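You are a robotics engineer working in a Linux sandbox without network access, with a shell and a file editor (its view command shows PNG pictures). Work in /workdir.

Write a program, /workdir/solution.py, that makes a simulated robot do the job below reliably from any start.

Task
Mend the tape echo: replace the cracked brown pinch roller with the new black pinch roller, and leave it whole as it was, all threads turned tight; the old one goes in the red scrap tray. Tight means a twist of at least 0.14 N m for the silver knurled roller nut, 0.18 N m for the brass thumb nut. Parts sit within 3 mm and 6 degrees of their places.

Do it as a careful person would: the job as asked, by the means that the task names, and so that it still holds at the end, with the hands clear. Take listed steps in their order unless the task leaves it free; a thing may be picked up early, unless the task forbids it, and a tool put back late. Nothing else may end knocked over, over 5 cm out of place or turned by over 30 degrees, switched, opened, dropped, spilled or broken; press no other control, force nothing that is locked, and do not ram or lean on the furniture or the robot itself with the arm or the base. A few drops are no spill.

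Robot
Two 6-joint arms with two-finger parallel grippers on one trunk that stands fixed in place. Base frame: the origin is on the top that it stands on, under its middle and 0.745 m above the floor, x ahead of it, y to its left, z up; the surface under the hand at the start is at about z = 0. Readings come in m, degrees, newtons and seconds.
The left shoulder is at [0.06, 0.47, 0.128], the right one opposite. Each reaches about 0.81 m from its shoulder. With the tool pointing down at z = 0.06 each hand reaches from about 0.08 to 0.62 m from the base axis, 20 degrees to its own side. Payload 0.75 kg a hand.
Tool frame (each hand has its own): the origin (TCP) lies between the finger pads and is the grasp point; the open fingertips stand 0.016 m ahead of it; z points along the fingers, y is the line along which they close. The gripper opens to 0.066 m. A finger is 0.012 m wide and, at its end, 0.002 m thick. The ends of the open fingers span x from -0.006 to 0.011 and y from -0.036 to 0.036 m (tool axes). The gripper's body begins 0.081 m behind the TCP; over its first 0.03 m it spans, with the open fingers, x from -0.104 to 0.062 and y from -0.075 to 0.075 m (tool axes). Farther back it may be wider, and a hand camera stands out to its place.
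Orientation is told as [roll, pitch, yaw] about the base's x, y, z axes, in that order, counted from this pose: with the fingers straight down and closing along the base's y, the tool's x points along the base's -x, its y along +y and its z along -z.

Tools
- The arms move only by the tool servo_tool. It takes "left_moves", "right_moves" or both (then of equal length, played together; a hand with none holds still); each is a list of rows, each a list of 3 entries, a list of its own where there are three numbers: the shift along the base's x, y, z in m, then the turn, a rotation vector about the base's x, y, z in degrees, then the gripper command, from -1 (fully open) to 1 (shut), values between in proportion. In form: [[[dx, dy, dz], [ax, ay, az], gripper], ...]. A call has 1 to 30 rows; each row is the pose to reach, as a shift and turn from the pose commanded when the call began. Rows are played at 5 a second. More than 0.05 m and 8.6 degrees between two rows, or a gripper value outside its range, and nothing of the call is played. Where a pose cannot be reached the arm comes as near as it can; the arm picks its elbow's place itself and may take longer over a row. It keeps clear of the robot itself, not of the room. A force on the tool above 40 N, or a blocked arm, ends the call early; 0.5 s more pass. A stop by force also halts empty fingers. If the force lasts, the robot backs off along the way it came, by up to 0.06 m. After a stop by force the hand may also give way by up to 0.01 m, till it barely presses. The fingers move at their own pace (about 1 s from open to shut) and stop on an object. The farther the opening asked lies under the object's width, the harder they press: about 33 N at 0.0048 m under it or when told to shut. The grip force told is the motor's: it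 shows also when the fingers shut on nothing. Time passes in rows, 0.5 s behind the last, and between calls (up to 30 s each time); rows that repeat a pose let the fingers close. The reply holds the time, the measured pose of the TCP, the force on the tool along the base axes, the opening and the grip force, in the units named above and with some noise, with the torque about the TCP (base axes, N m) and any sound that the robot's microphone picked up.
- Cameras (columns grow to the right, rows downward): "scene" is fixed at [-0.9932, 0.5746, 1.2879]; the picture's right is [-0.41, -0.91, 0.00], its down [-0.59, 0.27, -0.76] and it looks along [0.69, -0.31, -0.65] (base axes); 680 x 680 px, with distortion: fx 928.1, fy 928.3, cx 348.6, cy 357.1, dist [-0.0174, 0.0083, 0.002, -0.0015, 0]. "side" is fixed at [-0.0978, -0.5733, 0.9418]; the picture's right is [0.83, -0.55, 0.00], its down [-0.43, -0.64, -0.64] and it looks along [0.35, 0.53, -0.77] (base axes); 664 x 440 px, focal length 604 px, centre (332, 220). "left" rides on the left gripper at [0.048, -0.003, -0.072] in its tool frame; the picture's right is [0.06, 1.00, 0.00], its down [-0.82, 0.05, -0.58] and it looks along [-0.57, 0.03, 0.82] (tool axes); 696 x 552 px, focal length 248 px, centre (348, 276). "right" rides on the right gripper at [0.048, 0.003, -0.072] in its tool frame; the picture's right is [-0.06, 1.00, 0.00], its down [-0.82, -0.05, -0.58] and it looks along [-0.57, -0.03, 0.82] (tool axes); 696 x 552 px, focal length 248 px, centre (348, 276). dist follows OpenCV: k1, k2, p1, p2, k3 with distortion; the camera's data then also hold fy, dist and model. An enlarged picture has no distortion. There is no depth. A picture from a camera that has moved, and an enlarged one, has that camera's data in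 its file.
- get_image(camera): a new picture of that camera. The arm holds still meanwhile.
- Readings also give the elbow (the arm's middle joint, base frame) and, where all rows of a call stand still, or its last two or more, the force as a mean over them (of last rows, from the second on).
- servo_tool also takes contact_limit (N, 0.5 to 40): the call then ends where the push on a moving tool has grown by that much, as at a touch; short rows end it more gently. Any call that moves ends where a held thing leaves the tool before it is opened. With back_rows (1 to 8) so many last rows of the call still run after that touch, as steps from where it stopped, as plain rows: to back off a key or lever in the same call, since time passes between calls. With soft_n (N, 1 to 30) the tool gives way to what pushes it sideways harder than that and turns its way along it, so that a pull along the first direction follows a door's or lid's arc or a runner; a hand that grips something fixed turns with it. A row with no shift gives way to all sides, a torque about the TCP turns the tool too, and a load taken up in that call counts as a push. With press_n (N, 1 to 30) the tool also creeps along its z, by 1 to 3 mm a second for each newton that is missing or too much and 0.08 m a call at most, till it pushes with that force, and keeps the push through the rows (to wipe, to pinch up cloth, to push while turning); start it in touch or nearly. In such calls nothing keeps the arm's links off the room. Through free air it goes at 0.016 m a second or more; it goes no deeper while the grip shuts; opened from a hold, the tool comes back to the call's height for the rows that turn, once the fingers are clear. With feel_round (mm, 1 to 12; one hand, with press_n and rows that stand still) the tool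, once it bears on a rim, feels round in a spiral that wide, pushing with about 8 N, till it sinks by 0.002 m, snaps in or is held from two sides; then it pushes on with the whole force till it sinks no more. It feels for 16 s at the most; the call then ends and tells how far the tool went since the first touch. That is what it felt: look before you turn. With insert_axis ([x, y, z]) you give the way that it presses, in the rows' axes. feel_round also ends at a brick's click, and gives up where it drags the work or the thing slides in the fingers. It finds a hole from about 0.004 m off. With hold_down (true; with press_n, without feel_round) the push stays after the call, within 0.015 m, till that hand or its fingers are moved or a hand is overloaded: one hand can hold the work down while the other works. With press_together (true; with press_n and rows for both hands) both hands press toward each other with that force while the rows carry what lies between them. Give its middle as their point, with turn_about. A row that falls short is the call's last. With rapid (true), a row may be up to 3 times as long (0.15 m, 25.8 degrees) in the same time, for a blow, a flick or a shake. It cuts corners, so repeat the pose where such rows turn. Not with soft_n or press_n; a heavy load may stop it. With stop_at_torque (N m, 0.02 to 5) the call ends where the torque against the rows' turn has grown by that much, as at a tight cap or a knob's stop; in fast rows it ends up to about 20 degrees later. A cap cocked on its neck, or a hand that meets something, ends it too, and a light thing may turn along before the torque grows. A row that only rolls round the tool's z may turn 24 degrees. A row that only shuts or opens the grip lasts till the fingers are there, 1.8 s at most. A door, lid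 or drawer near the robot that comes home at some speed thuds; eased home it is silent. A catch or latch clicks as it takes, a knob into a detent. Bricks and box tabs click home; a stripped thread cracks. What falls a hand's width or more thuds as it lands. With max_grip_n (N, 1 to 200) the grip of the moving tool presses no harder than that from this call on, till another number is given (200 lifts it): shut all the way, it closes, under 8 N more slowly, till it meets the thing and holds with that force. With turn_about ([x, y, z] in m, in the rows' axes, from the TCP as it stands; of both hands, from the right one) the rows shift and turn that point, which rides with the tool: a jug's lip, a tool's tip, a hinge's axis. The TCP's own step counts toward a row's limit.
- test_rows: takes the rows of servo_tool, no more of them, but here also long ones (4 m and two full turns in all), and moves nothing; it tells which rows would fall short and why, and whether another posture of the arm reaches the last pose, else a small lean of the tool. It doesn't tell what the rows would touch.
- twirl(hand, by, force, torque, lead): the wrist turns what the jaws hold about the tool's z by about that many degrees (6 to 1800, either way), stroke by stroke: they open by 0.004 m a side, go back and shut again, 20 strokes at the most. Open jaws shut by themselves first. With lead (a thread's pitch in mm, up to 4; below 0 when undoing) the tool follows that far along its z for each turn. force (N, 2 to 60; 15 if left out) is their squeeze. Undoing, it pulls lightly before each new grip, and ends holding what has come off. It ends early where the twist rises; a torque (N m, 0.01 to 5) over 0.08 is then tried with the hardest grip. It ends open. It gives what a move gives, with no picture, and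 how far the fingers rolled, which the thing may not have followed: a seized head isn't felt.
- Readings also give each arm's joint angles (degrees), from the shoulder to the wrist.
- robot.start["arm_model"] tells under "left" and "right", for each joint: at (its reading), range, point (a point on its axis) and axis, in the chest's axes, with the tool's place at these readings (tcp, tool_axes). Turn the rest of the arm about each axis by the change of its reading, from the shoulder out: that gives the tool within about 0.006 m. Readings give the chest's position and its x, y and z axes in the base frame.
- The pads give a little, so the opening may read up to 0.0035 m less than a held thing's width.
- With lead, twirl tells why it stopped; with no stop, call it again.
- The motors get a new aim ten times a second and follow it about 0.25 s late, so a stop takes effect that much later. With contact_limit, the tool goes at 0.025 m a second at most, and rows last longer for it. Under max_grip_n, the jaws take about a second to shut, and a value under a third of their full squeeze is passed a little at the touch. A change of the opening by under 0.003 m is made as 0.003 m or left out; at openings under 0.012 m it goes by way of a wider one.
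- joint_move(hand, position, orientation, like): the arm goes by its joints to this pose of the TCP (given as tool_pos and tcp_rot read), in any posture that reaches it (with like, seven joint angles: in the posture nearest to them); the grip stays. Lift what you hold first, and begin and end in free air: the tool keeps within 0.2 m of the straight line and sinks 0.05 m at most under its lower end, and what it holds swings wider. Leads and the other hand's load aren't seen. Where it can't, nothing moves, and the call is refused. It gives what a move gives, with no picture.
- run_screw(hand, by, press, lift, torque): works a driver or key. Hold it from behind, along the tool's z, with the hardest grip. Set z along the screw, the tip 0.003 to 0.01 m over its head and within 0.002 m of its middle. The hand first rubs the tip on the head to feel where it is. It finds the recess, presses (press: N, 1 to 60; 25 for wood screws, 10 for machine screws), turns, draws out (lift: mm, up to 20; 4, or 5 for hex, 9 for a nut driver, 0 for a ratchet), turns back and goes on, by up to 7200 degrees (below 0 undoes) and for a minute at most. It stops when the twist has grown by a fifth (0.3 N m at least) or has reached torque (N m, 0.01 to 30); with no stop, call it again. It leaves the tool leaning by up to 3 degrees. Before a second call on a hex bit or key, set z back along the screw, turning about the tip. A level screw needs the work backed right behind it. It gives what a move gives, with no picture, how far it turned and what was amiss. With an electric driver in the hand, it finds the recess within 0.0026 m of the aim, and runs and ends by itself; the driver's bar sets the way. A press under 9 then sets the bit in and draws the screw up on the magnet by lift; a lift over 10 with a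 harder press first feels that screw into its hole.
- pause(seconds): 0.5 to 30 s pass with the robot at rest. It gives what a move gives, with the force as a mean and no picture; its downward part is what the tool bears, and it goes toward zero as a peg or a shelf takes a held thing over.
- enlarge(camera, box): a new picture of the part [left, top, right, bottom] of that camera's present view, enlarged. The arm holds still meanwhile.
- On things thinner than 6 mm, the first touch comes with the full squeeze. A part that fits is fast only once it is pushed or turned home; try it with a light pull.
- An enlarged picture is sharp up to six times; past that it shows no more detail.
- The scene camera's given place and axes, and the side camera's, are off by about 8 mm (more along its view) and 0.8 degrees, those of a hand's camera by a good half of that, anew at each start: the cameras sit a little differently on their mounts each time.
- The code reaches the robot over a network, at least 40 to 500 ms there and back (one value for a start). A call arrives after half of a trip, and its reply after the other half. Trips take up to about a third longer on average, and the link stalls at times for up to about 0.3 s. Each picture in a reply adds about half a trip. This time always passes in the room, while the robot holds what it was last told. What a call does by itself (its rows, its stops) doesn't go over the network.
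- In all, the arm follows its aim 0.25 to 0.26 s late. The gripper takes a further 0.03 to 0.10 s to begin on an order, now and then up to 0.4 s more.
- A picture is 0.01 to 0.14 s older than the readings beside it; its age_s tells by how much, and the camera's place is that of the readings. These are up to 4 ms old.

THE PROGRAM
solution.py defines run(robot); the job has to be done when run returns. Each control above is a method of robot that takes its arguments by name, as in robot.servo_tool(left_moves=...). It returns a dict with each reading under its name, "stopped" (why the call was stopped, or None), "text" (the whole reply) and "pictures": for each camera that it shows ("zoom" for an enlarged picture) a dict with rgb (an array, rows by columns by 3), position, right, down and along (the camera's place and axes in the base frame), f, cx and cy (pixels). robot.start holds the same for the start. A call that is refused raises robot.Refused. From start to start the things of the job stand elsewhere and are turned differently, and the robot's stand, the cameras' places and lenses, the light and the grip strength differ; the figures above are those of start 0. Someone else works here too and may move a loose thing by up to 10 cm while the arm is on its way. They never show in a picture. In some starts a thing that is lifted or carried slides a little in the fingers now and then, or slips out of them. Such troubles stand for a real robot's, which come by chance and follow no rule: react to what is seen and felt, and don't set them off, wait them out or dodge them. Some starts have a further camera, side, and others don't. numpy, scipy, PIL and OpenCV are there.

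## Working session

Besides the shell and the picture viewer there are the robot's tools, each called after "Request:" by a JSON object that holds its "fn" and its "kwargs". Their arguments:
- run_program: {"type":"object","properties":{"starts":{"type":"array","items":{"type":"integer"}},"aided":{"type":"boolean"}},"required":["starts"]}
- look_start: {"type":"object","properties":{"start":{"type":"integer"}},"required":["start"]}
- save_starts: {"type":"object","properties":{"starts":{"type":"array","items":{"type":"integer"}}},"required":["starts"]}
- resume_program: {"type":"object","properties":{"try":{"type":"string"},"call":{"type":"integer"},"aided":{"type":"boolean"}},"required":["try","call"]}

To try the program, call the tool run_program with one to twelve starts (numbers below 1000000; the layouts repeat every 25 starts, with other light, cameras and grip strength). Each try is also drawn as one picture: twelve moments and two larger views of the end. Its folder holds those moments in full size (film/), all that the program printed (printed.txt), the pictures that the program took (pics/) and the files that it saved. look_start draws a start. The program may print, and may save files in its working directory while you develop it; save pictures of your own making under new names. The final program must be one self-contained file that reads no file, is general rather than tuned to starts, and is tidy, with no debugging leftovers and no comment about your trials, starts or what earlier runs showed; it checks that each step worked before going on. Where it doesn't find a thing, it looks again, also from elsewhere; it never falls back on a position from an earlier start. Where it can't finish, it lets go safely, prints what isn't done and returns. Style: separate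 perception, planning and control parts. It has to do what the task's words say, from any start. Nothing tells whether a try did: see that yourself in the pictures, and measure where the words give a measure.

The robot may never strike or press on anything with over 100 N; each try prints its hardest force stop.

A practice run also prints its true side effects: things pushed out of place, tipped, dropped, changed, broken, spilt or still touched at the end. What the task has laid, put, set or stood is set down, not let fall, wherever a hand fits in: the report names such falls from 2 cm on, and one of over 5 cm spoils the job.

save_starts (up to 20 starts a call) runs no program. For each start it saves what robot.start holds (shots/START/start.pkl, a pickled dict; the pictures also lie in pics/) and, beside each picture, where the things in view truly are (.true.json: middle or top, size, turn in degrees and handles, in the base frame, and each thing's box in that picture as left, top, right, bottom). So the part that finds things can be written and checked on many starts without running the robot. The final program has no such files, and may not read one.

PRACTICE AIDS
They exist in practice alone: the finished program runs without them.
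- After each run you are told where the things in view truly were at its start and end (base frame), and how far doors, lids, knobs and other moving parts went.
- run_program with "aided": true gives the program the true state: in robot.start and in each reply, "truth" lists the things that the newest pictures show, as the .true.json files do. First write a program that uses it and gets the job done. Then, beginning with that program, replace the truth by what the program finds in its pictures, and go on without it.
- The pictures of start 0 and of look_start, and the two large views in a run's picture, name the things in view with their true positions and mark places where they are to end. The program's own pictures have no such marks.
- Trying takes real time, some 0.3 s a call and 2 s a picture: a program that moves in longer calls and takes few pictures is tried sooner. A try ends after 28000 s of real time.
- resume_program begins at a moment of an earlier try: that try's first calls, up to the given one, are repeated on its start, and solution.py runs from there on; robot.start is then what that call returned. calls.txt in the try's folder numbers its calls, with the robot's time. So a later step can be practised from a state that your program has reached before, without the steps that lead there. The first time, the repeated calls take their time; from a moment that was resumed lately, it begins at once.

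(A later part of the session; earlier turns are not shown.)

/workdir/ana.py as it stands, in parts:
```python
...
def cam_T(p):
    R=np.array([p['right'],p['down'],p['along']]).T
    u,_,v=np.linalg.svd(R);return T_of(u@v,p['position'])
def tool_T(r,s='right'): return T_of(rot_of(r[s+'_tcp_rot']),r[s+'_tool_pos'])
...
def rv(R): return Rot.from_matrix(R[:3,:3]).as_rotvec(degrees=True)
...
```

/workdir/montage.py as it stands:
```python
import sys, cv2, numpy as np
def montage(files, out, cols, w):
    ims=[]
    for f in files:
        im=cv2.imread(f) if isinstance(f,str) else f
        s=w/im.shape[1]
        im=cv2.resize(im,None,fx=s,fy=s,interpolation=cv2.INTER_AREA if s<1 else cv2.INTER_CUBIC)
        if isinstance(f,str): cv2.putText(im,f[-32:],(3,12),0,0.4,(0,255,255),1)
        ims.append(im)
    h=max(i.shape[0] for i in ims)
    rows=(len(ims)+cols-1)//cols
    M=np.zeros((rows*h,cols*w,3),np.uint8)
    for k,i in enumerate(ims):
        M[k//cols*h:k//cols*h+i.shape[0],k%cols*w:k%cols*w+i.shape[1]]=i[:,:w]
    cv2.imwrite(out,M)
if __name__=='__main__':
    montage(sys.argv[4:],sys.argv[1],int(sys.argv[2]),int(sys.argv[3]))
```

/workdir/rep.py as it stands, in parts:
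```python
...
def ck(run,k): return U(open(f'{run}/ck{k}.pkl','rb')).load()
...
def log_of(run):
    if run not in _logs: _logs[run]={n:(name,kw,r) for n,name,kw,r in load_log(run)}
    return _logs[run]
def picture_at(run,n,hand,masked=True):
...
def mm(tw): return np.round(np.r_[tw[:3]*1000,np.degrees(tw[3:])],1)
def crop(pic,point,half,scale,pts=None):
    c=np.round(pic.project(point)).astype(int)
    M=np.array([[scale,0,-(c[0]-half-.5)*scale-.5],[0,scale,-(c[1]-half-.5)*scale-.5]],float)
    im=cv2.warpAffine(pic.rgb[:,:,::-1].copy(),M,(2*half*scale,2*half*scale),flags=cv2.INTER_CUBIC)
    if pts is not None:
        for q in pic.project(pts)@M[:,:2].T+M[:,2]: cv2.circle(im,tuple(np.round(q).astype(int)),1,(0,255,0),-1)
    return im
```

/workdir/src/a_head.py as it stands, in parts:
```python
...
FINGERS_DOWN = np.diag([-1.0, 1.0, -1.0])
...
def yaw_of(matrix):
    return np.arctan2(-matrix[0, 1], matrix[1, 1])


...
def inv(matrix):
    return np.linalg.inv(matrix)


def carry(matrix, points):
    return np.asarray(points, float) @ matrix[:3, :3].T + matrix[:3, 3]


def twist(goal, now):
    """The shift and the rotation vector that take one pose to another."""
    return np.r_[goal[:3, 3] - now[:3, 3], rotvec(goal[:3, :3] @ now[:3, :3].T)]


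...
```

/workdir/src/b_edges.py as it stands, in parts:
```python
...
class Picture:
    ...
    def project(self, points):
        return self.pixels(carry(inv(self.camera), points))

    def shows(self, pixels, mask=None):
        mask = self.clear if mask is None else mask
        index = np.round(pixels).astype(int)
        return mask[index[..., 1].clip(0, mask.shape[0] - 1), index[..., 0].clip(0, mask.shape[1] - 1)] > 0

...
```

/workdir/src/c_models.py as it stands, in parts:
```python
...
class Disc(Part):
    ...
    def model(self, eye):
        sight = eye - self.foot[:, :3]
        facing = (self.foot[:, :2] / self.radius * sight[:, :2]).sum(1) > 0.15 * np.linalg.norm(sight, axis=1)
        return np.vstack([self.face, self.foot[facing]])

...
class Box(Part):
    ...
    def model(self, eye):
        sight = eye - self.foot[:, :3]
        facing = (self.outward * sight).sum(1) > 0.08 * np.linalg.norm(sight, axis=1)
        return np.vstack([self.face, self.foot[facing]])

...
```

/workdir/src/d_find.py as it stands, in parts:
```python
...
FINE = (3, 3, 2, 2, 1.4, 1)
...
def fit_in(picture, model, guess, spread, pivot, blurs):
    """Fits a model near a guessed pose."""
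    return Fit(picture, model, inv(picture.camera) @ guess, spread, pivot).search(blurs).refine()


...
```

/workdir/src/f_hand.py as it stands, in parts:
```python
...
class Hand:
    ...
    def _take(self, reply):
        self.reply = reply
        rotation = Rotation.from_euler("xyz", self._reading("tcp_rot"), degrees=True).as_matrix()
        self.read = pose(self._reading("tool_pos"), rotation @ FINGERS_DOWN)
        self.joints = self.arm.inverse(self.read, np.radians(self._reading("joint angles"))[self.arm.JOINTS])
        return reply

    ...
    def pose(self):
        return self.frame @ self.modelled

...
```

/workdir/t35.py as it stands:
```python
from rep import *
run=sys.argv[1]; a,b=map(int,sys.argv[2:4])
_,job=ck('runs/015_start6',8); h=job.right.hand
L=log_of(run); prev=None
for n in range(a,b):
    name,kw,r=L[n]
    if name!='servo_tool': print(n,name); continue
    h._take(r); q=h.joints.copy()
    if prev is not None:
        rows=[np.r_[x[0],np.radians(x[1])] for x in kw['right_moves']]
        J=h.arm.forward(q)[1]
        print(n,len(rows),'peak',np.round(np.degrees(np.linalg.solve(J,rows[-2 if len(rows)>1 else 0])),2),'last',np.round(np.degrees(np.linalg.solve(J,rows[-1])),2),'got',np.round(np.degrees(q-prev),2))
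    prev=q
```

```bash
cd /workdir; awk '/>slip_on/{f=1} f' runs/019_start6/trace.txt | cut -c1-150 | grep -v "fit_in deck\|^  \|_note" | sed -n '1,125p'
```

```text
421 829s  >slip_on (0.0 -24.2 74.0 y-0 l0.0)
423 835s   travel 2 (-0.2 -23.8 135.8 y45 l0.1) miss 2.1
424 835s   fit_in new roller [-0.8 0.1 0.0 0.2 0.0 0.0] m69 s0.83 d0.1
424 835s   see_load held (0.2 0.4 18.3 y-0 l0.0)
426 838s   nudge [-0.2 -0.4 0.2 0.0 -0.0 -0.1] r (0.6 -23.9 127.5 y45 l0.0) F[-1, 1, 0] Mz-0.02 w30.4 g21
427 840s   nudge [-0.1 -0.4 0.1 0.0 -0.0 -0.1] r (0.5 -23.9 127.6 y45 l0.0) F[0, 0, -1] Mz0.00 w30.4 g21
428 842s   nudge [0.0 0.5 0.1 0.4 0.0 -0.1] r (0.4 -24.7 127.6 y45 l0.4) F[0, 1, 0] Mz0.01 w30.4 g22
429 843s   nudge [-0.1 0.3 0.0 0.2 0.0 -0.2] r (0.5 -24.6 127.7 y45 l0.2) F[0, 1, -1] Mz0.06 w30.4 g21
429 843s   settle 5 [-0.1 0.3 0.0 0.2 0.0 -0.2]
430 843s   fit_in new roller [0.0 0.1 0.0 -0.1 0.1 0.0] m66 s0.80 d0.1
430 843s   see_load held (0.2 0.4 18.3 y-0 l0.0)
431 846s   nudge [1.2 0.8 0.1 0.5 -0.3 -0.1] r (-0.7 -25.0 127.6 y45 l0.6) F[-2, -1, -2] Mz0.00 w30.4 g21
432 847s   nudge [0.2 0.1 -0.4 0.3 -0.1 -0.1] r (0.3 -24.3 128.1 y45 l0.3) F[1, 1, 0] Mz0.01 w30.4 g22
432 847s   settle 2 [0.2 0.1 -0.4 0.3 -0.1 -0.1]
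433 847s   fit_in new roller [-0.0 -0.0 0.0 0.2 0.1 -0.0] m65 s0.78 d0.1
433 847s   see_load held (0.2 0.4 18.2 y-0 l0.0)
434 849s   nudge [1.9 -0.2 -0.5 0.3 -0.4 -0.3] r (-1.3 -24.0 128.3 y45 l0.5) F[0, -1, 0] Mz-0.01 w30.4 g21
435 851s   nudge [-1.1 -0.0 -0.4 0.4 0.3 0.1] r (1.4 -24.2 128.1 y45 l0.5) F[1, 1, 0] Mz-0.01 w30.4 g21
436 853s   nudge [0.5 0.9 -0.8 0.6 -0.1 0.1] r (0.0 -25.0 128.5 y45 l0.6) F[-2, -1, -2] Mz-0.02 w30.4 g22
437 854s   nudge [-0.1 -0.2 1.0 0.5 -0.1 0.3] r (0.6 -24.0 126.7 y45 l0.5) F[-2, -2, -2] Mz-0.03 w30.4 g21
438 856s   nudge [-0.1 0.3 -0.6 0.5 0.0 0.2] r (0.6 -24.5 128.3 y45 l0.5) F[0, 0, -2] Mz-0.02 w30.4 g21
438 856s   settle 5 [-0.1 0.3 -0.6 0.5 0.0 0.2]
439 856s   fit_in new roller [0.0 0.1 0.0 -0.4 0.1 -0.0] m70 s0.84 d0.1
439 856s   see_load held (0.2 0.5 18.2 y-0 l0.0)
440 858s   nudge [1.1 -0.8 -0.8 0.1 -0.3 0.1] r (-0.5 -23.5 128.5 y45 l0.4) F[0, 0, -1] Mz0.01 w30.4 g21
441 860s   nudge [0.3 -0.0 0.3 0.4 -0.3 0.1] r (0.3 -24.3 127.4 y45 l0.5) F[1, 0, -2] Mz-0.02 w30.4 g21
441 860s   settle 2 [0.3 -0.0 0.3 0.4 -0.3 0.1]
442 860s   fit_in new roller [-0.0 -0.0 0.0 -0.1 0.2 0.0] m68 s0.82 d0.1
442 860s   see_load held (0.3 0.5 18.2 y-0 l0.0)
443 862s   nudge [0.6 0.3 0.4 0.4 -0.3 0.0] r (0.5 -24.3 124.1 y45 l0.9) F[1, 1, 0] Mz-0.01 w30.4 g21
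444 863s   nudge [0.5 0.1 -1.7 0.6 -0.4 0.0] r (0.6 -24.0 122.8 y45 l1.1) F[0, 0, 0] Mz-0.01 w30.4 g21
445 865s   nudge [0.5 0.0 -1.6 0.7 -0.5 0.0] r (0.6 -23.9 121.8 y45 l1.2) F[1, 1, 2] Mz0.00 w30.4 g22
445 865s   advance 3 of 6.3 left 0.6 r (0.6 -23.9 121.8 y45 l1.2) F[1, 1, 2] Mz0.00 w30.4 g22
450 874s   advance 5 of 29.6 left 0.2 r (0.7 -24.2 92.4 y45 l1.2) F[-2, -4, -2] Mz0.01 w30.4 g21
451 875s  grip r (0.3 -19.8 92.2 y45 l0.6) F[-3, 2, -1] Mz0.01 w43.7 g0
453 877s  fit_in new roller [0.1 0.0 -0.0 0.7 -1.6 -0.0] m68 s0.75 d0.5
454 879s  grip r (1.4 -18.9 141.9 y45 l0.3) F[-1, 0, 0] Mz0.01 w44.4 g0
454 879s  CHECKPOINT 9
454 879s  ===== 9 fit the spacer
454 879s  >reach_for spacer
455 881s   travel 1 (41.2 -74.3 138.0 y30 l0.0) miss 1.5
456 881s   fit_in spacer [0.1 -0.0 -0.3 -0.5 -1.0 0.0] m77 s1.00 d0.5
458 885s   nudge [0.0 0.6 2.0 0.6 -0.1 0.2] r (41.2 -74.7 100.0 y30 l0.6) F[1, 2, 0] Mz0.00 w34.7 g0
458 885s   settle 2 [0.0 0.6 2.0 0.6 -0.1 0.2]
459 885s   fit_in spacer [-0.0 -0.2 -0.3 0.5 -1.1 -0.0] m78 s0.96 d0.4
460 887s   nudge [0.4 0.3 1.2 0.2 -0.3 -0.2] r (41.0 -74.7 99.8 y31 l0.3) F[1, 2, -1] Mz-0.02 w34.7 g0
460 887s   settle 1 [0.4 0.3 1.2 0.2 -0.3 -0.2]
462 891s   advance 2 of 11.8 left -0.4 r (42.1 -74.9 87.6 y31 l0.4) F[0, 1, 0] Mz-0.02 w34.7 g0
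463 892s   nudge [-0.4 0.6 0.3 0.3 -0.4 0.2] r (41.9 -75.0 87.7 y30 l0.5) F[-1, 0, -2] Mz-0.01 w34.7 g0
464 894s   nudge [-0.0 -0.8 0.1 -0.2 -0.7 0.1] r (41.6 -73.7 87.9 y30 l0.7) F[-1, -1, -1] Mz0.02 w34.7 g0
465 896s   nudge [0.7 0.2 0.0 0.2 -0.7 0.1] r (40.9 -74.6 88.0 y30 l0.7) F[0, -1, -2] Mz-0.01 w34.7 g0
465 896s   settle 3 [0.7 0.2 0.0 0.2 -0.7 0.1]
466 897s  grip r (41.4 -74.3 88.1 y30 l0.6) F[0, 0, 0] Mz0.00 w20.3 g21
468 900s  travel 2 (41.4 -74.3 108.1 y30 l0.6) miss 0.7
469 900s  fit_in spacer [-0.3 0.4 -0.0 0.1 -1.2 0.0] m46 s0.78 d0.2
469 900s  see_load held (0.2 0.3 18.1 y-0 l0.0)
469 900s  >slip_on (0.0 -24.2 88.0 y-0 l0.0)
471 905s   travel 2 (0.3 -24.3 135.6 y30 l0.0) miss 1.2
472 905s   fit_in spacer [-0.2 -0.2 -0.0 -0.5 -0.6 0.0] m41 s0.68 d0.2
472 905s   see_load held (0.4 0.0 18.1 y-0 l0.0)
474 909s   nudge [0.1 0.4 0.2 0.1 0.0 0.1] r (0.2 -24.4 127.5 y30 l0.1) F[0, 1, 0] Mz-0.01 w20.3 g21
475 911s   nudge [0.2 -0.2 0.1 -0.0 0.1 0.2] r (0.1 -23.8 127.6 y30 l0.1) F[0, 0, -1] Mz-0.01 w20.3 g21
476 912s   nudge [0.1 -0.2 -0.0 -0.0 0.1 0.2] r (0.2 -23.9 127.7 y30 l0.1) F[0, 0, -1] Mz-0.04 w20.3 g22
476 912s   settle 4 [0.1 -0.2 -0.0 -0.0 0.1 0.2]
477 912s   fit_in spacer [-0.2 0.3 -0.0 0.8 0.6 -0.0] m38 s0.64 d0.2
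477 912s   see_load held (0.6 0.4 18.2 y-0 l0.0)
478 914s   nudge [0.5 -0.3 -0.1 -0.0 0.1 0.2] r (0.2 -24.0 127.8 y30 l0.1) F[0, 1, -1] Mz0.01 w20.3 g21
479 916s   nudge [-0.1 0.5 -0.4 0.1 0.3 0.1] r (0.7 -24.7 128.1 y30 l0.3) F[-1, -1, -2] Mz-0.01 w20.3 g22
480 918s   nudge [0.1 -0.0 -0.7 -0.1 0.2 -0.0] r (0.6 -24.3 128.4 y30 l0.2) F[0, -1, 0] Mz0.01 w20.3 g21
480 918s   settle 3 [0.1 -0.0 -0.7 -0.1 0.2 -0.0]
481 918s   fit_in spacer [0.1 0.3 -0.0 0.4 0.7 0.0] m38 s0.67 d0.2
481 918s   see_load held (0.6 0.7 18.2 y-0 l0.0)
482 920s   nudge [1.3 0.7 1.8 0.5 -0.5 -0.0] r (-0.3 -25.1 125.9 y30 l0.7) F[1, 2, 0] Mz0.01 w20.3 g21
483 922s   nudge [0.1 0.1 1.1 0.3 -0.2 -0.1] r (0.8 -24.6 126.6 y30 l0.3) F[1, 1, -1] Mz-0.01 w20.3 g22
484 923s   nudge [-0.8 -0.1 0.2 0.2 0.2 0.4] r (1.6 -24.3 127.5 y30 l0.2) F[0, 1, -1] Mz-0.03 w20.3 g21
485 925s   nudge [-0.3 0.1 -0.0 0.2 0.1 0.1] r (1.1 -24.6 127.7 y30 l0.2) F[-1, 0, 0] Mz0.00 w20.3 g21
486 926s   nudge [-0.2 0.1 -0.1 0.2 0.1 0.1] r (1.0 -24.6 127.8 y30 l0.2) F[0, -1, -1] Mz-0.02 w20.3 g22
486 926s   settle 5 [-0.2 0.1 -0.1 0.2 0.1 0.1]
487 926s   fit_in spacer [0.2 -0.1 -0.0 1.0 0.7 -0.0] m36 s0.62 d0.2
487 926s   see_load held (0.5 0.7 18.2 y-0 l0.0)
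488 928s   nudge [1.3 -0.2 0.0 0.2 -0.4 0.1] r (-0.4 -24.3 127.6 y30 l0.4) F[0, 1, 1] Mz0.02 w20.3 g21
489 930s   nudge [0.3 0.3 -0.2 0.3 -0.2 -0.0] r (0.5 -24.8 127.8 y30 l0.4) F[-1, 0, 0] Mz0.01 w20.3 g22
490 932s   nudge [-0.4 -0.7 -0.4 0.1 0.2 -0.0] r (1.1 -23.9 128.1 y30 l0.2) F[1, 0, -1] Mz-0.03 w20.3 g21
491 933s   nudge [-0.4 -0.7 -0.5 0.1 0.2 -0.0] r (1.1 -23.9 128.2 y30 l0.2) F[-1, -1, -1] Mz0.01 w20.3 g22
492 935s   nudge [-0.5 0.6 -0.6 0.5 0.3 0.1] r (1.2 -25.1 128.3 y30 l0.6) F[0, 1, 0] Mz0.01 w20.3 g22
492 935s   settle 5 [-0.5 0.6 -0.6 0.5 0.3 0.1]
493 935s   fit_in spacer [0.1 -0.1 -0.0 0.8 0.7 0.0] m33 s0.58 d0.2
493 935s   fit_in spacer [0.8 -0.5 -1.7 -0.7 -1.0 -0.0] m46 s0.77 d0.4
493 935s   see_load held (-0.5 0.1 19.9 y-0 l0.0)
494 937s   nudge [0.9 -0.1 -1.1 0.2 -0.3 -0.0] r (0.7 -24.5 126.3 y30 l0.6) F[0, 0, 0] Mz-0.02 w20.3 g21
495 939s   nudge [0.0 0.0 -2.1 0.3 -0.3 -0.5] r (1.5 -24.6 125.4 y30 l0.7) F[-1, 0, -1] Mz0.01 w20.3 g21
496 940s   nudge [0.1 0.1 -3.0 0.3 -0.3 -0.3] r (1.5 -24.7 125.4 y30 l0.7) F[1, 2, 3] Mz-0.03 w20.3 g22
497 942s   nudge [-0.0 0.1 -2.9 0.3 -0.3 -0.0] r (1.6 -24.7 125.3 y30 l0.7) F[0, -1, 1] Mz-0.03 w20.3 g22
497 942s   advance 4 of 5.3 left 2.4 r (1.6 -24.7 125.3 y30 l0.7) F[0, -1, 1] Mz-0.03 w20.3 g22
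499 945s   travel 2 (-0.3 -24.5 137.4 y30 l0.0) miss 1.8
500 945s   fit_in spacer [0.2 0.5 0.0 -2.2 1.6 0.0] m42 s0.69 d0.2
500 945s   see_load held (-0.5 0.4 19.9 y-0 l0.0)
502 949s   nudge [-0.4 -0.3 -0.2 -0.0 0.3 0.0] r (0.1 -24.5 129.6 y30 l0.3) F[0, 0, 0] Mz-0.02 w20.3 g22
503 951s   nudge [0.1 0.0 -0.2 0.0 0.2 -0.1] r (-0.4 -24.9 129.6 y30 l0.2) F[0, 2, 0] Mz-0.03 w20.3 g21
503 951s   settle 3 [0.1 0.0 -0.2 0.0 0.2 -0.1]
504 951s   fit_in spacer [-0.1 -0.2 -0.0 -0.0 -0.8 -0.0] m45 s0.75 d0.2
504 951s   see_load held (-0.5 0.2 19.9 y-0 l0.0)
505 953s   nudge [1.3 1.0 -0.3 0.3 -0.1 -0.1] r (-1.5 -25.6 129.7 y30 l0.3) F[-1, -2, -2] Mz0.01 w20.3 g21
506 955s   nudge [-0.0 -0.4 -0.3 -0.2 0.2 -0.2] r (-0.3 -24.3 129.7 y30 l0.3) F[0, 1, 0] Mz0.00 w20.3 g21
507 956s   nudge [0.6 -0.2 -0.4 -0.1 0.0 0.1] r (-0.9 -24.4 129.8 y30 l0.1) F[0, -1, -1] Mz0.03 w20.3 g21
508 958s   nudge [-0.8 -0.1 -0.3 -0.1 0.4 0.0] r (0.4 -24.6 129.7 y30 l0.4) F[0, 0, 0] Mz-0.01 w20.3 g21
509 959s   nudge [-0.2 0.2 -0.4 -0.0 0.3 0.0] r (-0.1 -24.9 129.8 y30 l0.3) F[0, -1, -1] Mz0.01 w20.3 g21
509 959s   settle 5 [-0.2 0.2 -0.4 -0.0 0.3 0.0]
510 959s   fit_in spacer [-0.1 -0.0 0.0 0.0 -0.7 -0.0] m45 s0.75 d0.2
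510 959s   see_load held (-0.5 0.2 19.9 y-0 l0.0)
511 962s   nudge [1.0 -0.6 -0.5 -0.3 -0.0 0.0] r (-1.3 -24.1 129.9 y30 l0.3) F[0, 0, 0] Mz0.03 w20.3 g22
512 963s   nudge [-0.2 -0.9 -0.4 -0.2 0.3 -0.1] r (-0.1 -23.8 129.8 y30 l0.4) F[2, 2, 1] Mz-0.03 w20.3 g21
513 965s   nudge [0.6 0.6 -0.6 0.1 0.1 0.1] r (-1.0 -25.2 130.0 y30 l0.1) F[0, -1, 0] Mz0.02 w20.3 g21
514 966s   nudge [0.0 0.2 1.4 0.1 0.1 0.2] r (-0.3 -24.8 128.0 y30 l0.1) F[-1, -1, -1] Mz0.03 w20.3 g21
515 968s   nudge [-0.1 -0.8 -1.0 -0.3 0.3 0.2] r (-0.3 -23.9 130.4 y30 l0.4) F[0, 0, 0] Mz0.00 w20.3 g21
515 968s   settle 5 [-0.1 -0.8 -1.0 -0.3 0.3 0.2]
516 968s   fit_in spacer [-0.1 0.0 -0.0 -0.1 -0.8 -0.0] m47 s0.78 d0.2
516 968s   see_load held (-0.5 0.3 19.9 y-0 l0.0)
517 970s   nudge [1.2 0.7 2.2 0.4 -0.4 0.2] r (-1.3 -25.3 127.2 y30 l0.5) F[0, -2, -2] Mz0.01 w20.3 g21
518 972s   nudge [-0.1 -0.6 0.4 -0.1 0.1 -0.1] r (-0.2 -24.1 129.0 y30 l0.2) F[0, -1, -2] Mz0.01 w20.3 g22
519 973s   nudge [0.0 -0.3 0.2 -0.1 0.0 -0.1] r (-0.3 -24.4 129.2 y30 l0.1) F[0, 1, -2] Mz0.01 w20.3 g21
519 973s   settle 3 [0.0 -0.3 0.2 -0.1 0.0 -0.1]
520 973s   fit_in spacer [-0.0 -0.0 -0.0 -0.0 -0.7 -0.0] m49 s0.82 d0.2
520 973s   see_load held (-0.5 0.2 19.9 y-0 l0.0)
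521 976s   nudge [0.7 0.8 1.4 0.5 -0.7 0.2] r (-0.0 -25.0 124.9 y30 l0.7) F[0, -1, -1] Mz0.02 w20.3 g21
```

```bash
cd /workdir && cat > t37.py <<'EOF'
from rep import *
from montage import montage
run='runs/019_start6'
_,job=ck(run,9); h=job.right.hand; w=job.right; b=job.bench
L=log_of(run)
for n in (430,433,439,442,477,481,487,493,504,510):
    h._take(L[n-1][2]); r0=h.read; q0=h.joints
    pic=picture_at(run,n,h)
    print(n,mm(twist(h.read,r0)),np.round(np.degrees(h.joints-q0),2), [k for k in L[n][2] if k!='pictures'][:6], L[n][2]['pictures']['right'].get('age_s'))
ims=[]; part=b.spacer
for n in (469,472,477,487,493,504,520):
    pic=picture_at(run,n,h); T=h.pose@pose((.0003,.0003,.0181),FINGERS_DOWN)
    f=fit_in(pic,part.model,T,[.002,.002,.0001,.03,.03,1e-4],(0,0,part.height),FINE); T=f.place; print(n,mm(f.state),f.share)
    E=part.model(carry(inv(T),pic.camera[:3,3]))[:,:3]; P=carry(T,E); P=P[pic.shows(pic.project(P))]
    ims.append(crop(pic,T[:3,3]+[0,0,.005],50,4,P))
montage(ims,'m.png',4,400)
EOF
python3 t37.py; python3 t35.py runs/019_start6 428 443
```

```text
430 [ 0.8  0.2 -0.1 -0.   0.  -0.1] [-0.1   0.13 -0.14 -0.    0.03 -0.03] ['stopped', 'text', 'taken'] 0.032
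433 [ 0.9  0.2 -0.3  0.   0.   0. ] [-0.13  0.12 -0.07  0.04 -0.07 -0.16] ['stopped', 'text', 'taken'] 0.028
439 [ 0.8  0.5 -0.1  0.1  0.1 -0. ] [-0.12  0.12 -0.13  0.09 -0.03 -0.13] ['stopped', 'text', 'taken'] 0.033
442 [ 0.6  0.5 -0.   0.   0.1  0. ] [-0.1   0.15 -0.17  0.1   0.03 -0.14] ['stopped', 'text', 'taken'] 0.031
477 [0.7 0.4 0.2 0.1 0.  0. ] [-0.11  0.08 -0.14  0.09  0.02 -0.16] ['stopped', 'text', 'taken'] 0.019
481 [ 0.5  0.6  0.1  0.   0.  -0. ] [-0.06  0.13 -0.18  0.06  0.03 -0.06] ['stopped', 'text', 'taken'] 0.05
487 [ 0.5 -0.   0.   0.   0.1 -0. ] [-0.11  0.06 -0.07  0.06  0.03 -0.12] ['stopped', 'text', 'taken'] 0.052
493 [ 0.2  0.5 -0.2  0.1  0.2 -0. ] [-0.14  0.1  -0.09  0.27 -0.03 -0.2 ] ['stopped', 'text', 'taken'] 0.02
504 [ 0.7  0.2  0.2 -0.   0.   0. ] [-0.09  0.11 -0.16  0.03  0.08 -0.1 ] ['stopped', 'text', 'taken'] 0.028
510 [ 0.5  0.1 -0.1 -0.   0.  -0. ] [-0.09  0.09 -0.07  0.03  0.01 -0.07] ['stopped', 'text', 'taken'] 0.047
469 [-0.1 -0.  -0.   0.  -1.7  0. ] 0.7627118644067796
472 [-0.1 -0.3 -0.  -0.5 -0.5  0. ] 0.6833333333333333
477 [-0.2  0.2 -0.   0.7  0.8 -0. ] 0.603448275862069
487 [-0.1 -0.2 -0.  -0.3 -1.4  0. ] 0.6333333333333333
493 [-0.1 -0.2 -0.  -0.5 -1.4  0. ] 0.65
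504 [-0.2  0.3 -0.   0.9  1.1  0. ] 0.6140350877192983
520 [-0.1  0.2 -0.   1.1  1.2  0. ] 0.6842105263157895
429 4 peak [-0.   -0.   -0.    0.11 -0.32 -0.  ] last [ 0.   -0.   -0.   -0.07 -0.02  0.  ] got [-0.06 -0.02  0.    0.12 -0.07 -0.2 ]
430 get_image
431 4 peak [-0.    0.    0.    0.37  0.52 -0.01] last [-0.    0.    0.    0.2   0.21 -0.01] got [ 0.06  0.    0.02 -0.05  0.37  0.18]
432 4 peak [-0.   -0.   -0.01 -0.   -0.53  0.  ] last [-0.   -0.   -0.   -0.   -0.26  0.  ] got [-0.02 -0.01 -0.09  0.04 -0.19 -0.03]
433 get_image
434 4 peak [-0.    0.    0.    0.33  0.47 -0.01] last [-0.    0.    0.    0.09  0.16 -0.  ] got [ 0.09 -0.01 -0.01  0.17  0.34 -0.17]
435 4 peak [-0.   -0.   -0.   -0.58 -0.42  0.58] last [-0.    0.   -0.   -0.34 -0.15  0.39] got [-0.04  0.05 -0.02 -0.45 -0.58  0.51]
436 4 peak [-0.    0.    0.    0.31  0.3  -0.01] last [-0.    0.    0.    0.09  0.07 -0.  ] got [-0.   -0.06 -0.    0.06  0.47 -0.02]
437 4 peak [-0.    1.06 -0.02  0.27 -0.25 -0.01] last [-0.    0.09 -0.    0.04 -0.05 -0.  ] got [ 0.03  0.32 -0.01  0.11 -0.29  0.2 ]
438 4 peak [ 0.01 -1.01  0.04 -0.29  0.19 -0.16] last [ 0.   -0.04  0.   -0.05  0.01 -0.  ] got [-0.02 -0.23 -0.05 -0.09  0.17 -0.09]
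439 get_image
440 4 peak [ 0.    0.    0.    0.52  0.36 -0.52] last [ 0.    0.    0.    0.3   0.19 -0.31] got [-0.01 -0.   -0.06  0.52  0.12 -0.27]
441 4 peak [ 0.    1.02 -0.02 -0.42 -0.26  0.01] last [ 0.    0.08 -0.   -0.22 -0.09  0.01] got [-0.06  0.15  0.04 -0.22 -0.12  0.02]
442 get_image
```

View /workdir/m.png

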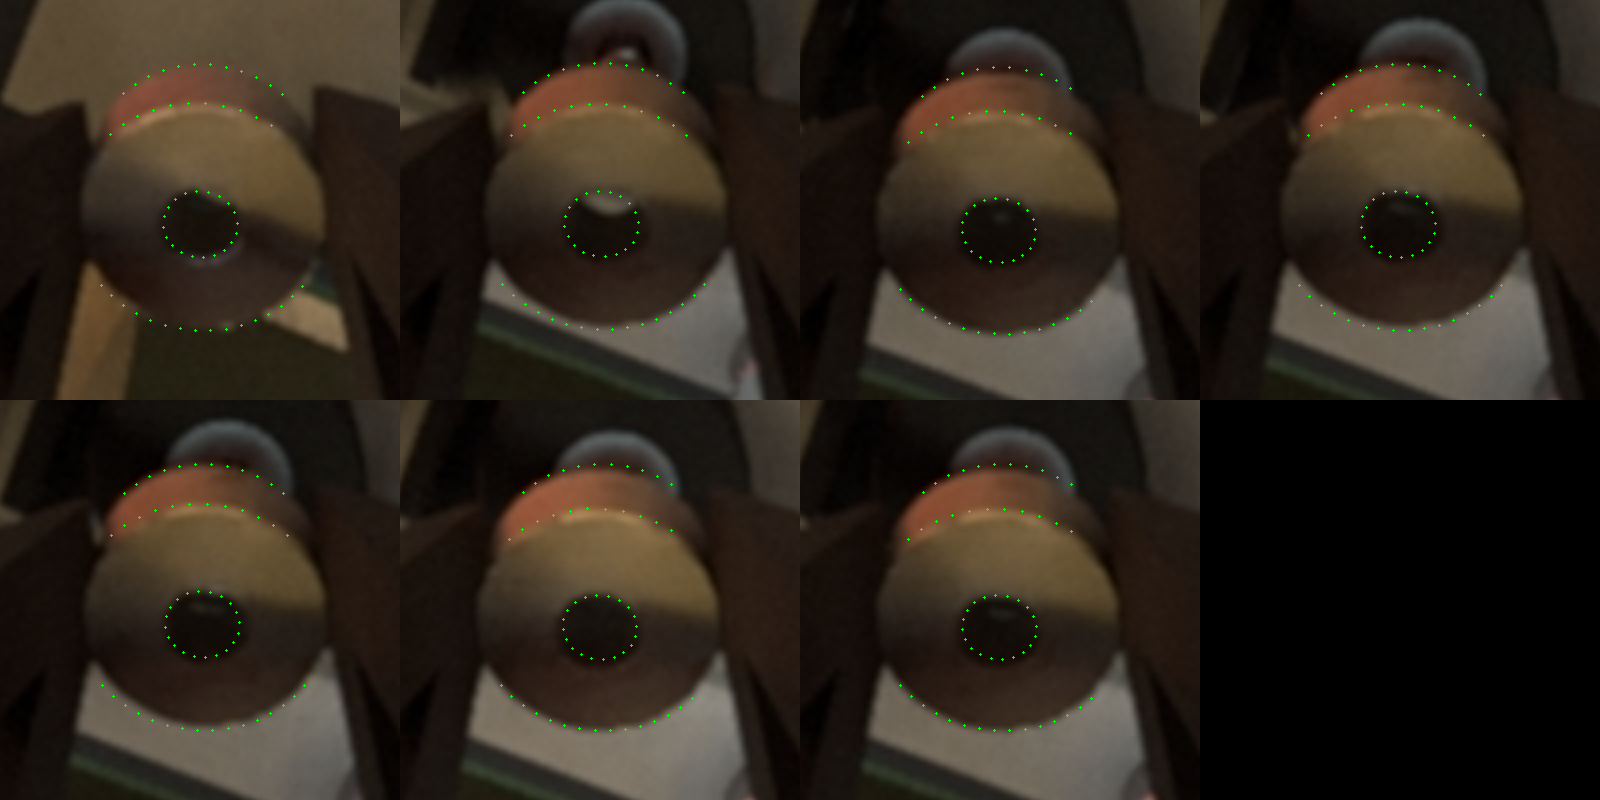

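```bash
cd /workdir && cat > t38.py <<'EOF'
from rep import *
for run in ('runs/014_start6','runs/014_start14','runs/019_start6'):
    L=log_of(run); M=[]
    for n in sorted(L):
        name,kw,r=L[n]
        if 'right' in r['pictures'] and name in('get_image','start'):
            k=n
            while 'right_tool_pos' not in L[k][2]: k-=1
            T=inv(tool_T(L[k][2]))@cam_T(r['pictures']['right']); M.append(np.r_[T[:3,3]*1000,rv(T)])
            if n==0: print('start',M[-1], r['pictures']['right']['position'], r['right_tool_pos'],r['right_tcp_rot'])
    M=np.array(M); print(run,len(M),'mean',M[1:].mean(0),'sd',M[1:].std(0))
print({k:v for k,v in L[430][2].items() if k!='pictures'})
EOF
python3 t38.py
```

```text
start [ 47.4742   3.5755 -71.3588 -26.8052 -28.5071  90.1367] [ 0.2939 -0.3957  0.3978] [0.341, -0.3994, 0.3262] [-0.1, 0.3, 0.0]
runs/014_start6 67 mean [ 47.5206   3.107  -71.3356 -26.8479 -28.5541  90.2741] sd [0.6175 0.3513 0.1908 0.0559 0.091  0.1961]
start [ 47.9803   3.0433 -71.3667 -26.9208 -28.5545  90.278 ] [ 0.2484 -0.2927  0.3717] [0.296, -0.2962, 0.3001] [-0.3, 0.3, -0.1]
runs/014_start14 11 mean [ 47.6251   3.0617 -71.2856 -26.8874 -28.5412  90.3246] sd [0.3063 0.3608 0.0989 0.0567 0.0446 0.0269]
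runs/019_start6 51 mean [ 47.136    2.9158 -71.3433 -26.8729 -28.4798  90.1124] sd [0.4456 0.5163 0.1844 0.0682 0.0667 0.1532]
{'stopped': None, 'text': 'taken', 'taken': ''}
```

```bash
cd /workdir && cat > t38.py <<'EOF'
from rep import *
m0=np.array([.0478,.0031,-.0714])
for run in ('runs/014_start6','runs/019_start6'):
    L=log_of(run); D=[]
    for n in sorted(L):
        name,kw,r=L[n]
        if 'right' in r['pictures'] and name in('get_image',):
            k=n
            while 'right_tool_pos' not in L[k][2]: k-=1
            T=tool_T(L[k][2]); d=(np.array(r['pictures']['right']['position'])-carry(T,m0))*1000
            nx=L.get(n+1)
            D.append(np.r_[n,d,np.degrees(yaw_of(T)),T[:3,3]])
    D=np.array(D); print(run,D[:,1:4].mean(0),D[:,1:4].std(0)); print(np.round(D[::3],2))
print([ (L[n][2]['right_tool_pos'],L[n][2]['right_tcp_rot']) for n in range(426,430)])
EOF
python3 t38.py
```

```text
runs/014_start6 [ 0.2652  0.5759 -0.0948] [0.2918 0.3059 0.1835]
[[   6.      0.47    0.8    -0.49   -0.      0.24   -0.17    0.29]
 [  11.      0.57    0.14   -0.21    5.91    0.23   -0.21    0.22]
 [  18.     -0.24    0.92   -0.01 -150.4     0.22   -0.18    0.19]
 [  33.      0.51    0.54   -0.24   -2.27    0.3    -0.58    0.29]
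 [  62.      0.19    0.38   -0.24  -94.81    0.2    -0.09    0.14]
 [  74.      0.13    0.27   -0.23  -94.31    0.2    -0.09    0.15]
 [  87.     -0.16    0.51   -0.17  -94.31    0.2    -0.09    0.15]
 [ 108.      0.46    0.28   -0.28   23.8     0.17   -0.25    0.14]
 [ 126.      0.37    0.17    0.02 -113.9     0.26   -0.23    0.14]
 [ 139.     -0.17    0.14   -0.17 -113.9     0.26   -0.23    0.15]
 [ 154.      0.14    0.42    0.01 -114.62    0.26   -0.23    0.15]
 [ 174.      0.69    0.38   -0.05   49.01    0.19   -0.3     0.14]
 [ 192.      0.27    0.43    0.08   20.6     0.36   -0.07    0.09]
 [ 206.      0.12    1.31   -0.16  110.2     0.23   -0.16    0.16]
 [ 220.      0.5     1.18    0.38   90.      0.36   -0.37    0.05]
 [ 237.      0.1     0.76   -0.3  -100.6     0.24   -0.18    0.13]
 [ 262.      0.1     0.28   -0.04 -105.8     0.24   -0.18    0.12]
 [ 277.     -0.08    0.48   -0.11 -106.6     0.24   -0.18    0.12]
 [ 291.      0.07    0.54   -0.09   13.      0.25   -0.12    0.1 ]
 [ 303.      0.54    0.84   -0.04   65.39    0.23   -0.19    0.12]
 [ 324.      0.47    0.94   -0.05   50.5     0.29   -0.21    0.14]
 [ 340.      0.8     0.62   -0.36   64.38    0.21   -0.05    0.11]]
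runs/019_start6 [ 0.2401  0.8384 -0.1131] [0.3645 0.2034 0.1819]
[[ 385.      0.16    0.87   -0.61   65.23    0.23   -0.44    0.08]
 [ 400.      0.64    0.54   -0.38    6.37    0.23   -0.25    0.1 ]
 [ 412.      0.53    0.69   -0.2    35.29    0.22   -0.25    0.14]
 [ 430.      0.51    0.77   -0.11   65.2     0.24   -0.19    0.13]
 [ 442.      0.45    0.96   -0.06   64.89    0.24   -0.19    0.13]
 [ 459.      0.31    0.74   -0.01   50.3     0.29   -0.22    0.1 ]
 [ 477.      0.57    0.83    0.17   49.9     0.24   -0.18    0.13]
 [ 493.      0.3     0.91   -0.18   50.      0.24   -0.19    0.13]
 [ 510.      0.41    0.65   -0.16   50.1     0.24   -0.19    0.13]
 [ 527.      0.23    0.77    0.04   50.6     0.24   -0.19    0.16]
 [ 546.      0.3     0.62   -0.17   12.81    0.25   -0.12    0.11]
 [ 562.     -0.25    0.87   -0.21  170.2     0.23   -0.18    0.13]
 [ 579.     -0.58    1.18   -0.28 -137.8     0.23   -0.18    0.12]
 [ 598.     -0.24    0.59    0.28 -137.      0.24   -0.18    0.12]
 [ 629.     -0.07    0.56    0.11  -56.4     0.24   -0.18    0.17]
 [ 649.     -0.06    1.09    0.15  110.39    0.23   -0.16    0.13]
 [ 666.      0.46    1.16   -0.21  110.59    0.23   -0.16    0.12]]
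[([0.2363, -0.1849, 0.1265], [0.5, 0.5, 65.1]), ([0.2362, -0.185, 0.1266], [0.5, 0.5, 65.1]), ([0.2364, -0.1858, 0.1266], [0.2, 0.7, 65.1]), ([0.2365, -0.1856, 0.1267], [0.3, 0.6, 65.2])]
```

```bash
cd /workdir && awk '/===== 10/{f=1} f' runs/019_start6/trace.txt | cut -c1-140 | grep -v "fit_in deck\|^  \|settle" | awk '/>slip_on/{g=1} /CHECKPOINT/{g=0} g' | awk '!/nudge/ || /F\[.*, ([3-9]|[0-9][0-9])\]/'
```

```text
546 1013s  >slip_on (0.0 -24.2 104.4 y-0 l0.0)
549 1024s   travel 3 (-1.1 -23.3 134.2 y150 l0.0) miss 1.3
550 1024s   fit_in silver roller nut [0.2 -0.1 -0.0 0.5 2.6 0.0] m50 s0.83 d0.1
550 1024s   see_load held (1.5 0.2 16.8 y-0 l0.0)
556 1032s   fit_in silver roller nut [0.2 -0.0 -0.0 0.1 2.7 0.0] m47 s0.78 d0.1
556 1032s   see_load held (1.5 0.2 16.8 y-0 l0.0)
562 1041s   fit_in silver roller nut [0.3 0.0 -0.0 0.8 3.0 -0.0] m48 s0.80 d0.1
562 1041s   see_load held (1.5 0.3 16.8 y-0 l0.0)
568 1049s   fit_in silver roller nut [0.3 -0.1 -0.0 0.5 2.9 -0.0] m48 s0.80 d0.1
568 1049s   see_load held (1.5 0.3 16.8 y-0 l0.0)
574 1058s   fit_in silver roller nut [0.3 -0.0 -0.0 0.5 3.0 -0.0] m48 s0.80 d0.1
574 1058s   see_load held (1.5 0.3 16.9 y-0 l0.0)
576 1062s   advance 2 of 6.2 left 0.3 r (-1.1 -23.8 121.6 y150 l0.8) F[-3, -4, -1] Mz0.02 w23.1 g21
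576 1062s   advance 0 of 0.3 left 0.3 r (-1.1 -23.8 121.6 y150 l0.8) F[-3, -4, -1] Mz0.02 w23.1 g21
577 1065s  roll q6 164.6 lead 0.4 r (-0.9 -24.9 120.9 y-127 l0.8) F[-1, -5, 2] Mz0.07 w23.1 g21
577 1065s  turns 0.768
578 1069s  roll q6 -164.2 lead -0.8 r (-1.1 -23.3 121.2 y-158 l0.5) F[0, 0, 0] Mz0.02 w31.8 g0
582 1075s  grip r (1.2 -25.2 121.2 y-158 l0.2) F[2, 0, 3] Mz0.01 w23.1 g19
583 1079s  roll q6 164.2 lead 0.8 r (0.4 -24.5 120.4 y-126 l0.1) F[2, 1, 0] Mz0.03 w23.1 g18
583 1079s  turns 1.68
584 1083s  roll q6 -164.3 lead -0.6 r (0.6 -23.7 120.4 y-158 l0.3) F[-1, 0, -1] Mz-0.05 w32.2 g0
588 1088s  grip r (0.8 -24.8 119.9 y-157 l0.4) F[2, 2, 2] Mz0.03 w23.1 g18
589 1092s  roll q6 164.4 lead 0.5 r (0.3 -24.7 119.3 y-126 l0.3) F[0, -2, 0] Mz-0.01 w23.1 g18
589 1092s  turns 2.59
590 1096s  roll q6 -164.5 lead -0.4 r (0.6 -24.0 119.4 y-157 l0.3) F[-1, -3, -1] Mz0.04 w32.2 g0
595 1103s  grip r (0.5 -25.3 119.2 y-157 l0.3) F[0, -1, 0] Mz0.03 w23.4 g19
596 1107s  roll q6 164.2 lead 0.8 r (0.0 -24.7 117.9 y-126 l0.2) F[3, 0, 1] Mz0.01 w23.1 g18
596 1107s  turns 3.51
597 1111s  roll q6 -164.7 lead -0.3 r (0.3 -24.6 118.2 y-157 l0.3) F[0, -2, -1] Mz-0.01 w32.2 g0
601 1116s  grip r (0.6 -25.1 118.6 y-157 l0.3) F[-1, -1, 0] Mz-0.01 w23.4 g18
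602 1120s  roll q6 164.3 lead 0.7 r (-0.0 -24.5 117.8 y-126 l0.2) F[2, 1, 2] Mz-0.02 w23.1 g20
602 1120s  turns 4.42
603 1124s  roll q6 -164.2 lead -0.8 r (0.2 -24.4 117.8 y-158 l0.2) F[0, 0, 0] Mz0.00 w32.2 g0
607 1130s  grip r (0.8 -25.1 118.0 y-158 l0.3) F[0, -2, 0] Mz0.01 w23.4 g18
608 1133s  roll q6 164.3 lead 0.7 r (-0.0 -24.2 117.0 y-126 l0.3) F[0, -1, 5] Mz0.04 w23.1 g17
608 1133s  turns 5.34
609 1137s  roll q6 -164.1 lead -0.9 r (-0.1 -24.3 117.1 y-158 l0.2) F[0, 0, 0] Mz-0.01 w32.2 g0
611 1139s  grip r (0.1 -25.1 116.9 y-157 l0.2) F[0, 0, 1] Mz-0.01 w23.4 g18
612 1145s  <servo_tool> STOP stopped in row 24 (right hand): the torque grew by the amount asked; the commanded pose is now the measured one
612 1145s  roll q6 89.2 lead -0.2 r (-1.2 -24.9 116.2 y-51 l0.1) F[-1, -2, 4] Mz-0.19 w23.1 g19
612 1145s  turns 6.04
613 1146s  roll q6 89.4 lead 1.7 r (-1.2 -24.9 116.2 y-51 l0.0) F[0, -1, 4] Mz0.11 w23.1 g19
614 1147s  roll q6 91.1 lead 2.0 r (-1.1 -25.0 116.2 y-53 l0.0) F[0, -1, 3] Mz0.23 w23.1 g20
615 1148s  roll q6 93.1 lead 1.9 r (-1.0 -25.0 116.2 y-55 l0.1) F[0, -1, 2] Mz0.21 w23.1 g20
616 1149s  roll q6 94.7 lead 2.4 r (-1.1 -25.0 116.3 y-57 l0.0) F[-2, -2, 0] Mz0.26 w23.1 g19
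617 1150s  roll q6 96.9 lead 2.2 r (-1.1 -25.0 116.2 y-59 l0.1) F[0, 1, 3] Mz0.19 w23.1 g19
618 1151s  roll q6 99.2 lead 1.9 r (-1.3 -24.8 116.2 y-61 l0.1) F[1, 1, 2] Mz0.22 w23.1 g19
619 1152s  roll q6 100.5 lead 2.6 r (-1.3 -24.7 116.2 y-62 l0.1) F[-2, -2, -1] Mz0.28 w23.1 g19
620 1153s  roll q6 102.7 lead 2.4 r (-1.4 -24.6 116.2 y-65 l0.1) F[0, 0, 0] Mz0.25 w23.1 g20
621 1154s  roll q6 104.9 lead 2.2 r (-1.3 -24.5 116.2 y-67 l0.1) F[2, 2, 0] Mz0.31 w23.1 g20
622 1155s  roll q6 106.6 lead 2.5 r (-1.4 -24.3 116.2 y-68 l0.1) F[2, 4, 0] Mz0.30 w23.1 g19
623 1156s  roll q6 108.6 lead 2.5 r (-1.3 -24.2 116.2 y-70 l0.0) F[1, 2, 2] Mz0.28 w23.4 g20
624 1157s  roll q6 110.6 lead 2.5 r (-1.4 -23.8 116.3 y-73 l0.2) F[0, 3, 2] Mz0.28 w23.4 g21
625 1158s  roll q6 112.6 lead 2.5 r (-1.6 -23.1 116.1 y-75 l0.3) F[-1, 2, 1] Mz0.26 w23.4 g21
626 1159s  roll q6 114.5 lead 2.6 r (-1.7 -22.7 116.1 y-77 l0.4) F[-1, 3, 4] Mz0.23 w23.4 g21
627 1160s  grip r (-0.7 -24.1 116.1 y-78 l0.4) F[0, 0, 0] Mz0.03 w37.4 g0
629 1162s  fit_in silver roller nut [0.2 0.5 1.1 2.4 -0.4 0.0] m64 s0.80 d0.6
629 1162s  _note silver roller nut (0.2 -23.7 98.0 y0 l0.0)
630 1164s  grip r (0.4 -24.0 168.6 y-77 l0.4) F[-1, -2, -2] Mz-0.01 w37.4 g0
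646 1193s  >slip_on (0.0 0.0 78.0 y-0 l0.0)
648 1201s   travel 2 (-0.2 -0.0 131.6 y90 l0.3) miss 2.1
649 1201s   fit_in head cover [-0.6 -1.1 0.2 0.3 -0.5 -0.0] m55 s0.92 d0.1
649 1201s   see_load held (0.7 0.1 40.9 y90 l0.6)
655 1209s   fit_in head cover [0.0 0.0 0.1 -0.1 0.4 -0.1] m59 s0.98 d0.1
655 1209s   see_load held (0.7 0.4 40.8 y90 l0.5)
661 1218s   fit_in head cover [0.0 0.0 0.1 -0.1 0.2 0.0] m60 s1.00 d0.1
661 1218s   see_load held (0.7 0.5 40.7 y90 l0.5)
666 1224s   fit_in head cover [-0.0 0.0 0.0 0.0 -0.1 0.0] m60 s1.00 d0.1
666 1224s   see_load held (0.7 0.4 40.7 y90 l0.4)
671 1231s   fit_in head cover [0.0 0.0 0.0 -0.1 0.1 -0.0] m60 s1.00 d0.1
671 1231s   see_load held (0.7 0.5 40.7 y90 l0.5)
672 1234s   advance 1 of 4.3 left 0.6 r (0.1 1.2 119.3 y90 l0.9) F[0, 0, 0] Mz0.01 w46.9 g22
672 1234s   advance 0 of 0.6 left 0.6 r (0.1 1.2 119.3 y90 l0.9) F[0, 0, 0] Mz0.01 w46.9 g22
675 1240s  advance 3 of 11.6 left 6.2 r (-0.4 2.2 113.8 y90 l0.5) F[-4, -4, 12] Mz-0.04 w46.9 g22
676 1241s  grip r (0.0 1.3 108.6 y90 l0.5) F[-1, 0, 2] Mz0.00 w60.9 g0
678 1243s  fit_in head cover [1.0 2.2 0.5 -4.4 0.7 0.1] m74 s1.00 d0.2
678 1243s  _note head cover (-0.0 0.3 73.7 y0 l3.9)
678 1243s  Traceback (most recent call last):
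<run_path>.Setback: the head cover is not in its place
```

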